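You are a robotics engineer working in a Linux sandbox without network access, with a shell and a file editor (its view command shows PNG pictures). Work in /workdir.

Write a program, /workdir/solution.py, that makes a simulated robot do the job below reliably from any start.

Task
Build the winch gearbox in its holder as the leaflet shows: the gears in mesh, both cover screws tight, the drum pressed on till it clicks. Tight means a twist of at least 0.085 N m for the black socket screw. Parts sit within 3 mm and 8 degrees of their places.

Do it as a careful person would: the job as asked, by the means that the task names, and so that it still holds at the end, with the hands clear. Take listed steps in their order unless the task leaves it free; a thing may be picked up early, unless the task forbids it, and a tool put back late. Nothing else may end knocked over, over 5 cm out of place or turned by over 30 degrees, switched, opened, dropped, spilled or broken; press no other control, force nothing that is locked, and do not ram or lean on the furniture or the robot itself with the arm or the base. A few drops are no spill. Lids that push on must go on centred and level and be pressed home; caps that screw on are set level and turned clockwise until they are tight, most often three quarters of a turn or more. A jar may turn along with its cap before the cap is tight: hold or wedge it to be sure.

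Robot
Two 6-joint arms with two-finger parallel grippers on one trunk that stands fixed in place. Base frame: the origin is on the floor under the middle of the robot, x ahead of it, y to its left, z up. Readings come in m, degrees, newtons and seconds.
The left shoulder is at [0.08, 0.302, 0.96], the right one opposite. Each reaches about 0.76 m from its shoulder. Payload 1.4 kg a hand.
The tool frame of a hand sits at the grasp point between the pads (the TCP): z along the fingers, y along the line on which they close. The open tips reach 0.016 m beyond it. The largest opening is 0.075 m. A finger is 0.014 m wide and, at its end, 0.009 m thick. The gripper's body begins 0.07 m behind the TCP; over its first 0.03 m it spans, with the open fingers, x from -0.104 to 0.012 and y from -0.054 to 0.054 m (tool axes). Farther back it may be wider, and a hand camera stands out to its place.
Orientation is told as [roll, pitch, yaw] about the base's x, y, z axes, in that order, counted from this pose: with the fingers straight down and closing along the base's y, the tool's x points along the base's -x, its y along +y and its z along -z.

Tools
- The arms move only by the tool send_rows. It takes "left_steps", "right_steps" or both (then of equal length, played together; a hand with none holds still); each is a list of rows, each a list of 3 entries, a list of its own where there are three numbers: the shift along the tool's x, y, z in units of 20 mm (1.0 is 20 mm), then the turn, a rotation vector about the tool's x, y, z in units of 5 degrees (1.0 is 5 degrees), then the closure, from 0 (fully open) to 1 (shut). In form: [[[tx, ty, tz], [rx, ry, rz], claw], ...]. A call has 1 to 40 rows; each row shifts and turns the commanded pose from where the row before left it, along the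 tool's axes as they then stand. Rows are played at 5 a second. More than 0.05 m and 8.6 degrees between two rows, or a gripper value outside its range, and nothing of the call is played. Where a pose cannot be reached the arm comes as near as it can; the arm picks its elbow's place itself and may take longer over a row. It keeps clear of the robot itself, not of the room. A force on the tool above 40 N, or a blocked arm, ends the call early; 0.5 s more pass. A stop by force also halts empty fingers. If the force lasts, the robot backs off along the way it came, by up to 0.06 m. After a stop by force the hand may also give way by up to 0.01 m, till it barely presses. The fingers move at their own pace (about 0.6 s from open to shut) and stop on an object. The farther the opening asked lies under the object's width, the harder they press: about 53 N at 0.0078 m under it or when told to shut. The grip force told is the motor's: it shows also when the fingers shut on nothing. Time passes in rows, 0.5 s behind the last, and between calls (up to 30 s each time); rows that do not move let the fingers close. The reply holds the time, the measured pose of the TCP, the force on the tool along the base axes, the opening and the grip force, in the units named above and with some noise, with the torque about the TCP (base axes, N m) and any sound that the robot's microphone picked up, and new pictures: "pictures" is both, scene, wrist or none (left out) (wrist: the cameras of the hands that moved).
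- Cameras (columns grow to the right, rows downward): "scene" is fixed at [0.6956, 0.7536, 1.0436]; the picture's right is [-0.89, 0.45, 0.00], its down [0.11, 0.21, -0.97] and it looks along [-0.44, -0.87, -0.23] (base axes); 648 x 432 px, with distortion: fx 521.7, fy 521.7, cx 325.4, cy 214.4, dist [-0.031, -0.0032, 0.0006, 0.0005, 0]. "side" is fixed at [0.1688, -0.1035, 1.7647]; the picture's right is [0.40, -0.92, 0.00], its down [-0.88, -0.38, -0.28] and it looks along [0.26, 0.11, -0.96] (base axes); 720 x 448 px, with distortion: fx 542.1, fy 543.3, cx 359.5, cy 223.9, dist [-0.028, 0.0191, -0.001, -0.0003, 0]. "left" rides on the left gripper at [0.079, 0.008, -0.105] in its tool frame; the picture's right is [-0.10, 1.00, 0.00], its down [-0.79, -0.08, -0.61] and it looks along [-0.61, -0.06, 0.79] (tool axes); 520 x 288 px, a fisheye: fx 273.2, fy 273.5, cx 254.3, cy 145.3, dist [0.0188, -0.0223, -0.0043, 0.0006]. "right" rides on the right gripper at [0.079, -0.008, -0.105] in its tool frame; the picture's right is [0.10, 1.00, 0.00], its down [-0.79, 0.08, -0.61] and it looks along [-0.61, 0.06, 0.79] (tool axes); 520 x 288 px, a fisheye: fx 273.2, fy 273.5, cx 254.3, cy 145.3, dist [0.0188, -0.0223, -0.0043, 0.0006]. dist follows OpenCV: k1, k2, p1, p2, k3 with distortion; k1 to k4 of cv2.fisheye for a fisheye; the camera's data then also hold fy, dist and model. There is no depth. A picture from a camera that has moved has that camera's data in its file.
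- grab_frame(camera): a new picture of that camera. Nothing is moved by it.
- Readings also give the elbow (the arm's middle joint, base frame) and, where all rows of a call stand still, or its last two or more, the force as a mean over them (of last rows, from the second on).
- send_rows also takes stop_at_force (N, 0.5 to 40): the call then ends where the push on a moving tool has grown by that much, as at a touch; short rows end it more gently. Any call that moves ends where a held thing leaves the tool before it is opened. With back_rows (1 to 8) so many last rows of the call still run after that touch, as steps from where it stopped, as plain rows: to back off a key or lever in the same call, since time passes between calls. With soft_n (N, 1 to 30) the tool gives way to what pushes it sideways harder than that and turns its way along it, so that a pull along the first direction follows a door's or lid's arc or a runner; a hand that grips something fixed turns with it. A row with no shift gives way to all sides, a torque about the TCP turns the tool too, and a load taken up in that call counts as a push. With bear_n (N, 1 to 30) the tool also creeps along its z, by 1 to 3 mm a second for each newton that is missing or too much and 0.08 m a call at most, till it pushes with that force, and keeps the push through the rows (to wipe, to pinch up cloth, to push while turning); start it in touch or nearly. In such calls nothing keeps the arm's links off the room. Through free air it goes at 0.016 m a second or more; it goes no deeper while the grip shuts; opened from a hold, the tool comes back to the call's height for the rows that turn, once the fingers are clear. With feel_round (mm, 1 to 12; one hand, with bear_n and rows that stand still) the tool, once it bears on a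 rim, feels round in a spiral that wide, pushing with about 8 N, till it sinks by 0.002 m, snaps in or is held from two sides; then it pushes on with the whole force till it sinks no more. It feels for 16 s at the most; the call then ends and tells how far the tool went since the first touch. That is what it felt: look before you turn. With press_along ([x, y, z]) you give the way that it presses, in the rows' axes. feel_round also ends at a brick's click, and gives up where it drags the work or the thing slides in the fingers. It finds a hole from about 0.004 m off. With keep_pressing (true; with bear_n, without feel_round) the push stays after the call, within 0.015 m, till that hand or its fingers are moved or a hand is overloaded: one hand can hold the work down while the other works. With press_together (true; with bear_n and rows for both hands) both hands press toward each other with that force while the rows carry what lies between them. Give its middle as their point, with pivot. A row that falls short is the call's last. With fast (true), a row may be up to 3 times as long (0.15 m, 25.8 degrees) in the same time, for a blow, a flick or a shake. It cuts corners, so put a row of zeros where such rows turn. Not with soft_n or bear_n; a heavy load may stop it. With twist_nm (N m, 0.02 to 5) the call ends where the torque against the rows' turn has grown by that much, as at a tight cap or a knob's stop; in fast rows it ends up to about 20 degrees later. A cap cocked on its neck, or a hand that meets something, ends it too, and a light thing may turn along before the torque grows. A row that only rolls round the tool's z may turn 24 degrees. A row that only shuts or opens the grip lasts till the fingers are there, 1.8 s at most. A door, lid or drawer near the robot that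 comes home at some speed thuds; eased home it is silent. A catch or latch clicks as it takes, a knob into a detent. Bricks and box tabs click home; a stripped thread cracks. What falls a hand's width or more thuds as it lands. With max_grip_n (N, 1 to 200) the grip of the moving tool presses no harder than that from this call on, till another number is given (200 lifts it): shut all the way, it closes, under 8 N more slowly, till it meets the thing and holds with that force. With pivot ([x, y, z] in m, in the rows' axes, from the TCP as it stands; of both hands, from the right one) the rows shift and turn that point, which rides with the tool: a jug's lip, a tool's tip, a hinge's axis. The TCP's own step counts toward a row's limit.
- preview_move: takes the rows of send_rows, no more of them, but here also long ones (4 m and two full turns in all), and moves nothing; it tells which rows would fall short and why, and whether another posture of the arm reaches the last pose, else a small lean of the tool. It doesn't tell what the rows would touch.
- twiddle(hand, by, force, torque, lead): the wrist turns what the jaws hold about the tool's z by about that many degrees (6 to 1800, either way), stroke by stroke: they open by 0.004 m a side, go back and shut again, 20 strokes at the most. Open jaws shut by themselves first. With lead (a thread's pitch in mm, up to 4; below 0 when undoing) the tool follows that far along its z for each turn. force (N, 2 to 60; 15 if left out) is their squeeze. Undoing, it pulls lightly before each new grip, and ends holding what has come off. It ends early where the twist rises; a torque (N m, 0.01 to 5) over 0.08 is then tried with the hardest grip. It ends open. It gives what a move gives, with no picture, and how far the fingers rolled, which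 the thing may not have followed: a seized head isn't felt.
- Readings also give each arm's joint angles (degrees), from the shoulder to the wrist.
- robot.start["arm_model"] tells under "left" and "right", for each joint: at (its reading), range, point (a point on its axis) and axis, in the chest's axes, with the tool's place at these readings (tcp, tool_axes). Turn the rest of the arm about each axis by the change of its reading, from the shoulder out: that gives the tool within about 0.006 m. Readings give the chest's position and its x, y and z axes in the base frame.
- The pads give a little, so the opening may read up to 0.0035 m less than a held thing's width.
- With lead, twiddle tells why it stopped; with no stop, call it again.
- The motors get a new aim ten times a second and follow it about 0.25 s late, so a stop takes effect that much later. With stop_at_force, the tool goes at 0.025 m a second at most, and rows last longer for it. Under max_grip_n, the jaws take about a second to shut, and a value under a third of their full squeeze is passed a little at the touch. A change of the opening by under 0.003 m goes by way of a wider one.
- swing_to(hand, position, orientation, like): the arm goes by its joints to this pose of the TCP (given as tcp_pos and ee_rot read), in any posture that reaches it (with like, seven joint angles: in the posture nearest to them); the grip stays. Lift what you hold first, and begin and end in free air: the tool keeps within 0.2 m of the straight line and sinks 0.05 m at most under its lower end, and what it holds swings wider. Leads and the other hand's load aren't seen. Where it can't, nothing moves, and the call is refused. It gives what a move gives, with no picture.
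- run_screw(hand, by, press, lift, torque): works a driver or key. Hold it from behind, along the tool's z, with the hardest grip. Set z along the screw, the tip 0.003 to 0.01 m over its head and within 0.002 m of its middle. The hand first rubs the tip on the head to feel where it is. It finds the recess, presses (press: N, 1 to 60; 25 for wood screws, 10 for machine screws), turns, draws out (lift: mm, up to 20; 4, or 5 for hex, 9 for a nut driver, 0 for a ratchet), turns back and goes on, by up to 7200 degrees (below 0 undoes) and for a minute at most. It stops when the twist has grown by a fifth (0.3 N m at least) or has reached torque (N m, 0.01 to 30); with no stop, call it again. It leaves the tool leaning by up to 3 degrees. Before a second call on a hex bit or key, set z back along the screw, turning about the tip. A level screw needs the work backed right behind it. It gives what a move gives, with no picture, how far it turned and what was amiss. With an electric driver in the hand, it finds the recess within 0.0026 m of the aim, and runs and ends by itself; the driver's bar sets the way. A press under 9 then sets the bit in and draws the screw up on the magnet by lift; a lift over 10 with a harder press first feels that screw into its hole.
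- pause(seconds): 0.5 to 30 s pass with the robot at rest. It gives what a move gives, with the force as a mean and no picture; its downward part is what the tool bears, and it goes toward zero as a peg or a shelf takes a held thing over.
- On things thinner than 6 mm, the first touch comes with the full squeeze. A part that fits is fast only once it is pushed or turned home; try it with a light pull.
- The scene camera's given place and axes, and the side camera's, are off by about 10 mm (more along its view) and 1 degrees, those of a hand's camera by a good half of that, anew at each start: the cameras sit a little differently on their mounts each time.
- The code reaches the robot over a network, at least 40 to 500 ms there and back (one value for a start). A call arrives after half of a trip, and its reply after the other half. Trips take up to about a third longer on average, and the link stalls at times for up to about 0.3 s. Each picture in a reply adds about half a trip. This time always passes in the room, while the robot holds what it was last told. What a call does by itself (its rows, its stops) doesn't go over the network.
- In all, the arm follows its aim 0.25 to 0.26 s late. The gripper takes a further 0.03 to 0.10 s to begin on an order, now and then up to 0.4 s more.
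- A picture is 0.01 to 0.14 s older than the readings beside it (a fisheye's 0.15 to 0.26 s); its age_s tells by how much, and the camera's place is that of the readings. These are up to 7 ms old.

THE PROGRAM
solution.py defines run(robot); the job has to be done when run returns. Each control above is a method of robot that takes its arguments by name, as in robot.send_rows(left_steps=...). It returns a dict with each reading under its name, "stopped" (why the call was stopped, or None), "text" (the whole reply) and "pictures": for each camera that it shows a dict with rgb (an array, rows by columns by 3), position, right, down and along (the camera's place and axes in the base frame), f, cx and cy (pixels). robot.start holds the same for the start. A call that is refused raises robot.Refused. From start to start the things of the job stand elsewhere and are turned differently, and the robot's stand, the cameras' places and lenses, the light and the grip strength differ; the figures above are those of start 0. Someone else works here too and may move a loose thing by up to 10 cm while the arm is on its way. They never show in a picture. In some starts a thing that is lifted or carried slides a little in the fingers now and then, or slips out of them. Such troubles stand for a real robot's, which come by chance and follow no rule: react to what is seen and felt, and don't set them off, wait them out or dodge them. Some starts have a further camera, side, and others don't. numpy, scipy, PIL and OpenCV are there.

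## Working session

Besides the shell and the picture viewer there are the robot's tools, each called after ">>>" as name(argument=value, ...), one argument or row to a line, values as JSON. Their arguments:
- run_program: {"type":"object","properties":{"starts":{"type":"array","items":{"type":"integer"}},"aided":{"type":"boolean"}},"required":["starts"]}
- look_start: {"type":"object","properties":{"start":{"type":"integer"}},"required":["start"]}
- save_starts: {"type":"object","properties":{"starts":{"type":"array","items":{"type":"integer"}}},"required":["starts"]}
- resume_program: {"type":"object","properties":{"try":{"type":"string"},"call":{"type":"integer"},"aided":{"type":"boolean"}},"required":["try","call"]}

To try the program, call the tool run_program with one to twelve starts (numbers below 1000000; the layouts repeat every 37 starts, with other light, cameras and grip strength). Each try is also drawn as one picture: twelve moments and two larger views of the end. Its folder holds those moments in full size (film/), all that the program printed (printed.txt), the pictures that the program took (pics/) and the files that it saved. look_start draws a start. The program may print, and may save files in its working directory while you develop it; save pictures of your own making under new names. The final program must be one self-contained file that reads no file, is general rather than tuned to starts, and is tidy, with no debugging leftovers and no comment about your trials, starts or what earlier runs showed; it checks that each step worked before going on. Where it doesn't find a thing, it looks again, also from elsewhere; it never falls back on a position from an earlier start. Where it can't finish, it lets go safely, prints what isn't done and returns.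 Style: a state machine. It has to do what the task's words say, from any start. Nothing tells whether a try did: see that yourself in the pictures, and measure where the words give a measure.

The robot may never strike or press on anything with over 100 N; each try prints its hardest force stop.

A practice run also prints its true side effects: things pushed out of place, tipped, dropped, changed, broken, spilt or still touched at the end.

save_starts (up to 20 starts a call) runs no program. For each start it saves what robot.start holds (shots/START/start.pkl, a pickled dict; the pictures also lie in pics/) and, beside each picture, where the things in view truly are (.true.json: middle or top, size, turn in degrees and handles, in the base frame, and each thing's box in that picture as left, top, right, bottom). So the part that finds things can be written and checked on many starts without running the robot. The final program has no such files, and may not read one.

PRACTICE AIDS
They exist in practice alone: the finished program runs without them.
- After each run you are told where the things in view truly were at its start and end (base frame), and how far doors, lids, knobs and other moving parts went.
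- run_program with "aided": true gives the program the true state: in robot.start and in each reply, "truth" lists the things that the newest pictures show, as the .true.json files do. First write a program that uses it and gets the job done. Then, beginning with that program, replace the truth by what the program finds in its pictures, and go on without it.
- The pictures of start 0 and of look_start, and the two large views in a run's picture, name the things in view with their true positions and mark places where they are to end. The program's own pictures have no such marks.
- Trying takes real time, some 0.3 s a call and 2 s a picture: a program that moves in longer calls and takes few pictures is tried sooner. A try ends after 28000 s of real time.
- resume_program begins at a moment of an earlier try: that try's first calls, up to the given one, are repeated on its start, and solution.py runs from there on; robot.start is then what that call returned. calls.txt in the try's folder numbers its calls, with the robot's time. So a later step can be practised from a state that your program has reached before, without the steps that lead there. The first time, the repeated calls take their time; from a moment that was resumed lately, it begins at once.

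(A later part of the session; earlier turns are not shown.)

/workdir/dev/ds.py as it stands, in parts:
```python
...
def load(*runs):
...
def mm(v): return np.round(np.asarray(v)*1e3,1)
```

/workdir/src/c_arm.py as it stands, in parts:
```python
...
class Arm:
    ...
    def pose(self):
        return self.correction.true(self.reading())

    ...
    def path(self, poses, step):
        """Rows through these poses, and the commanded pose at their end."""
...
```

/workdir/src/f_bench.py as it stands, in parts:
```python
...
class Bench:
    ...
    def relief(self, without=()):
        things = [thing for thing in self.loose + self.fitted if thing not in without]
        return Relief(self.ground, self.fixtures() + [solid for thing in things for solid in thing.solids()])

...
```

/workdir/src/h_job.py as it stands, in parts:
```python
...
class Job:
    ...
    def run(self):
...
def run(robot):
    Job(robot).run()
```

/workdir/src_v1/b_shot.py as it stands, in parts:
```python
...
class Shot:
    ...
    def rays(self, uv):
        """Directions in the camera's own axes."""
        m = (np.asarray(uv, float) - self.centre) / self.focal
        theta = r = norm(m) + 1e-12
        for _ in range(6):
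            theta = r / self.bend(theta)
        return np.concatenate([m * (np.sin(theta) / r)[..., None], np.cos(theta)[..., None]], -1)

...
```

View /workdir/v/t.png

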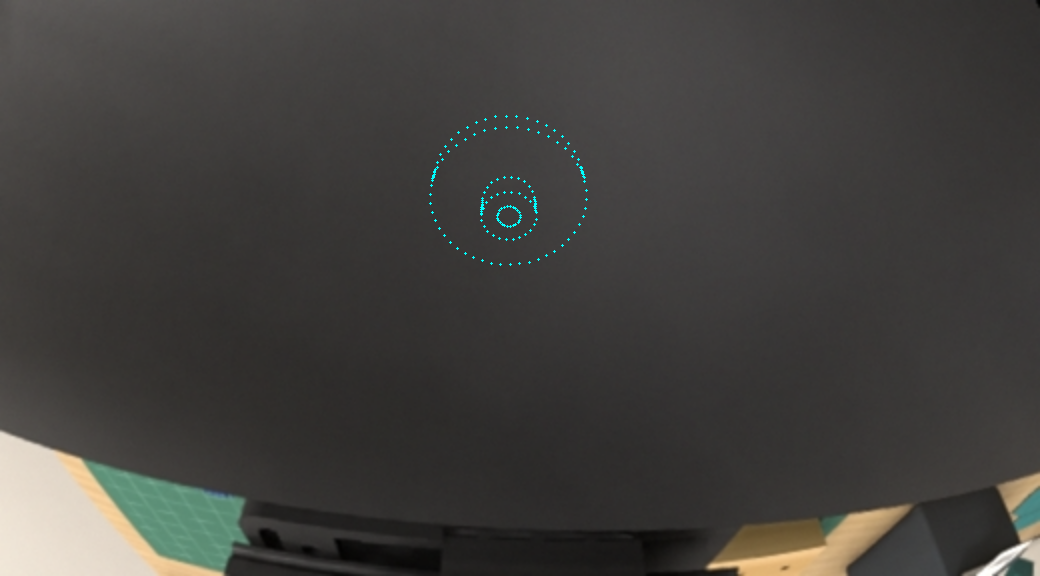

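```bash
cd /workdir && cat > /tmp/t3.py <<'E'
import sys; sys.path.insert(0,'/workdir/dev')
from ds import *
import json
S=load('031_start7','031_start2'); s=[s for s in S if s.n==177][0]
for uv in ([260,263],[100,247],[420,256]):
    d=s.rays(np.array(uv,float))@s.pose.R.T; print('cam',s.pose.p,[np.round(s.pose.p+d*(z-s.pose.p[2])/d[2],3) for z in (.84,.85,.86,.87)])
j=json.load(open('/workdir/start0/pics/000_scene.json')); print({k:j[k] for k in j if k in('position','f','cx','cy')})
R=np.array([j['right'],j['down'],j['along']]).T
for name,uv in (('front top far corner',(300,163)),('front bottom far',(300,190)),('top back far',(340,158)),('front top near',(648,276)),('front top mid',(480,222)),('mast foot',(490,185))):
    d=R@np.array([(uv[0]-j['cx'])/j['f'],(uv[1]-j['cy'])/j['f'],1]); print(name,[np.round(j['position']+d*(z-j['position'][2])/d[2],3) for z in (.8,.84,.86)])
T=[x for x in S if x.pose.p[0]<.19 and x.n!=177]; print([(x.run[-1],x.n,mm(x.pose.p)) for x in T])
cv2.imwrite('/workdir/v/t.png',np.vstack([np.hstack([x.rgb for x in T[i:i+2]]) for i in range(0,min(4,len(T)//2*2),2)]).astype(np.uint8)[:,:,::-1])
E
python3 /tmp/t3.py
```

```text
cam [ 0.1104 -0.0627  0.887 ] [array([ 0.201, -0.051,  0.84 ]), array([ 0.182, -0.053,  0.85 ]), array([ 0.162, -0.056,  0.86 ]), array([ 0.143, -0.058,  0.87 ])]
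cam [ 0.1104 -0.0627  0.887 ] [array([ 0.203, -0.113,  0.84 ]), array([ 0.183, -0.102,  0.85 ]), array([ 0.164, -0.092,  0.86 ]), array([ 0.144, -0.081,  0.87 ])]
cam [ 0.1104 -0.0627  0.887 ] [array([0.202, 0.021, 0.84 ]), array([0.182, 0.003, 0.85 ]), array([ 0.163, -0.015,  0.86 ]), array([ 0.143, -0.032,  0.87 ])]
{'position': [0.6956, 0.7536, 1.0436], 'f': 521.7, 'cx': 325.4, 'cy': 214.4}
front top far corner [array([-0.021, -0.84 ,  0.8  ]), array([ 0.097, -0.578,  0.84 ]), array([ 0.156, -0.447,  0.86 ])]
front bottom far [array([ 0.177, -0.402,  0.8  ]), array([ 0.262, -0.213,  0.84 ]), array([ 0.305, -0.118,  0.86 ])]
top back far [array([-0.203, -0.893,  0.8  ]), array([-0.055, -0.622,  0.84 ]), array([ 0.019, -0.487,  0.86 ])]
front top near [array([0.013, 0.363, 0.8  ]), array([0.125, 0.427, 0.84 ]), array([0.181, 0.459, 0.86 ])]
front top mid [array([0.007, 0.041, 0.8  ]), array([0.12 , 0.158, 0.84 ]), array([0.176, 0.216, 0.86 ])]
mast foot [array([-0.291, -0.241,  0.8  ]), array([-0.129, -0.078,  0.84 ]), array([-0.048,  0.004,  0.86 ])]
[('2', 54, array([166.3,  94.1, 877.2])), ('2', 56, array([162.9,  96.8, 874.7])), ('2', 319, array([ 183.1, -142.7,  880.9])), ('2', 321, array([ 183.1, -142.4,  871.3]))]
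```

View /workdir/v/t.png

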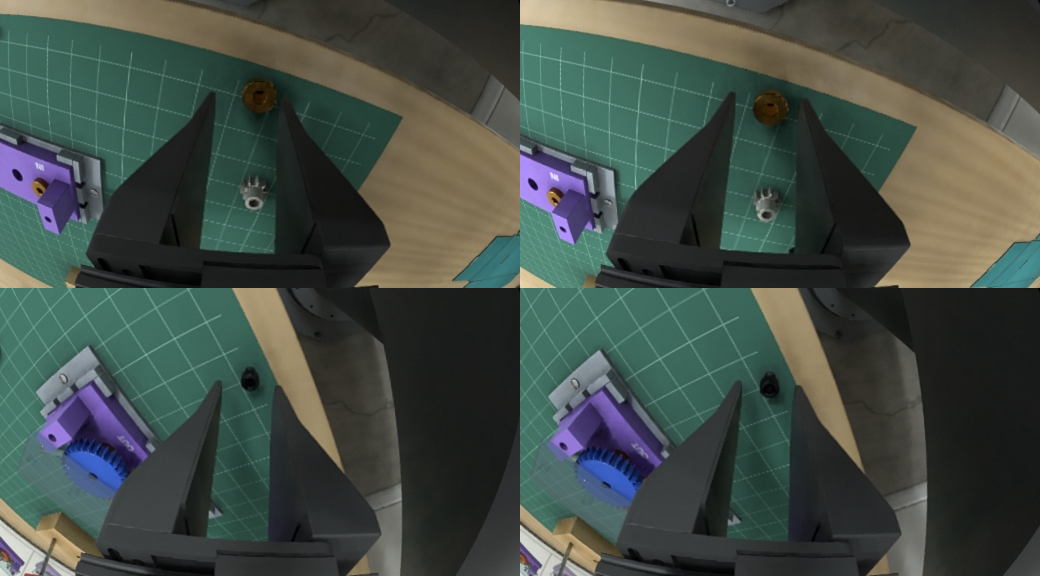

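```bash
cd /workdir
cat > /tmp/t5.py <<'E'
import pickle,glob,sys
for run in sorted(glob.glob('/workdir/runs/02[3-9]*')+glob.glob('/workdir/runs/03*')):
    try: f=open(run+'/log.pkl','rb')
    except: continue
    L=[]
    while True:
        try: L.append(pickle.load(f))
        except EOFError: break
    for i,e in enumerate(L):
        r=e[2]
        if isinstance(r,dict) and 'left the tool' in r.get('text',''):
            print(run[-12:],i,r['text'][:100].replace('\n',' '))
            for j in range(i-4,i+1):
                q=L[j][2]; k=L[j][1]; h='right' if 'right_steps' in L[i][1] else 'left'
                print('   ',j,L[j][0],len(k.get(h+'_steps',[])),q.get('t'),q.get(h+'_tcp_pos'),q.get(h+'_gripper_width'),[l for l in q['text'].split('\n') if 'sound' in l or 'thud' in l])
    last={}
    for e in L:
        for t in (e[2].get('truth') or [] if isinstance(e[2],dict) else []):
            if t.get('tilt',0)>20 and 'key' not in t['name'] and 'leaflet' not in t['name'] and 'label' not in t['name']: last[(t['name'],round(t['centre'][0],2),round(t['centre'][1],2))]=(t['centre'],t['tilt'],t['yaw'])
    if last: print(run[-12:],[(k[0][-11:],*v) for k,v in last.items()][:6])
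E
python3 /tmp/t5.py | cut -c1-420
```

```text
s/024_start0 [('bronze bush', [0.333, 0.086, 0.761], 42, 22.0), ('steel shaft', [0.337, 0.085, 0.766], 43, -167.0), ('steel shaft', [0.336, 0.083, 0.765], 42, -170.0)]
s/025_start0 [('ocket screw', [0.335, 0.105, 0.792], 75, 158.0), ('ocket screw', [0.333, -0.037, 0.746], 51, -63.0), ('ocket screw', [0.333, 0.104, 0.794], 74, 161.0), ('steel shaft', [0.321, 0.028, 0.774], 27, -123.0), ('ocket screw', [0.261, 0.188, 0.744], 76, -178.0), ('steel shaft', [0.307, 0.028, 0.763], 75, -99.0)]
s/027_start2 111 t: 221.9 left_tcp_pos: [0.3253, -0.0871, 0.7895] left_ee_rot: [-4.1, 3.3, 58.8] left_wrist_force: [1
    107 send_rows 8 218.0 [0.3247, -0.084, 0.7861] 0.0154 []
    108 send_rows 3 219.3 [0.3244, -0.0863, 0.7918] 0.0154 []
    109 grab_frame 0 None None None []
    110 send_rows 2 220.9 [0.3261, -0.0881, 0.7905] 0.0 []
    111 send_rows 1 221.9 [0.3253, -0.0871, 0.7895] 0.0 []
s/028_start2 [('steel shaft', [0.326, -0.092, 0.779], 52, -113.0), ('steel shaft', [0.331, -0.034, 0.781], 32, -177.0), ('steel shaft', [0.394, -0.029, 0.743], 90, -180.0), ('steel shaft', [0.321, -0.091, 0.778], 55, -60.0), ('lack spacer', [0.346, -0.061, 0.761], 90, 125.0), ('steel shaft', [0.276, -0.066, 0.744], 93, -24.0)]
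/028_start29 [('bronze bush', [0.329, -0.021, 0.759], 24, -12.0), ('ocket screw', [0.145, 0.154, 0.093], 84, 147.0), ('ocket screw', [0.146, 0.108, 0.05], 77, 177.0), ('ocket screw', [0.145, 0.109, 0.05], 77, 177.0)]
s/031_start2 263 t: 694.9 left_tcp_pos: [0.2468, 0.4461, 0.9508] left_ee_rot: [2.2, -3.3, -1.2] left_wrist_force: [-1
    259 send_rows 2 688.5 [0.4076, -0.2279, 0.7677] 0.053 []
    260 grab_frame 0 None None None []
    261 send_rows 15 692.8 [0.3273, -0.0457, 0.8393] 0.053 []
    262 grab_frame 0 None None None []
    263 send_rows 5 694.9 [0.3253, -0.046, 0.8316] 0.0001 []
s/031_start2 [('steel shaft', [0.377, -0.048, 0.743], 90, 21.0), ('steel shaft', [0.375, -0.085, 0.752], 110, 105.0), ('steel shaft', [0.374, -0.085, 0.752], 110, 105.0), ('steel shaft', [0.384, -0.082, 0.745], 94, -136.0)]
s/031_start7 [('steel shaft', [0.324, -0.062, 0.752], 110, -91.0), ('steel shaft', [0.333, -0.063, 0.751], 107, -86.0), ('steel shaft', [0.336, -0.065, 0.745], 94, -92.0), ('ocket screw', [0.278, -0.094, 0.793], 75, -143.0), ('ocket screw', [0.29, -0.112, 0.792], 75, 117.0), ('ocket screw', [0.291, -0.096, 0.792], 76, 92.0)]
```

```bash
cd /workdir && cat > /tmp/t3.py <<'E'
import sys; sys.path.insert(0,'/workdir/dev')
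from ds import *
T=[x for x in load('031_start2','031_start7') if x.who[0]=='search']
print([(x.run[-1],x.n,x.located) for x in T])
T=[T[0],T[3],T[4],T[5],T[6],T[8]]
cv2.imwrite('/workdir/v/t.png',cv2.resize(np.vstack([np.hstack([x.rgb for x in T[i:i+2]]) for i in range(0,6,2)]).astype(np.uint8)[:,:,::-1],None,fx=1.4,fy=1.4))
E
python3 /tmp/t3.py
```

```text
[('2', 136, True), ('2', 138, True), ('2', 140, True), ('2', 176, True), ('2', 178, True), ('2', 180, True), ('7', 155, True), ('7', 157, True), ('7', 159, True)]
```

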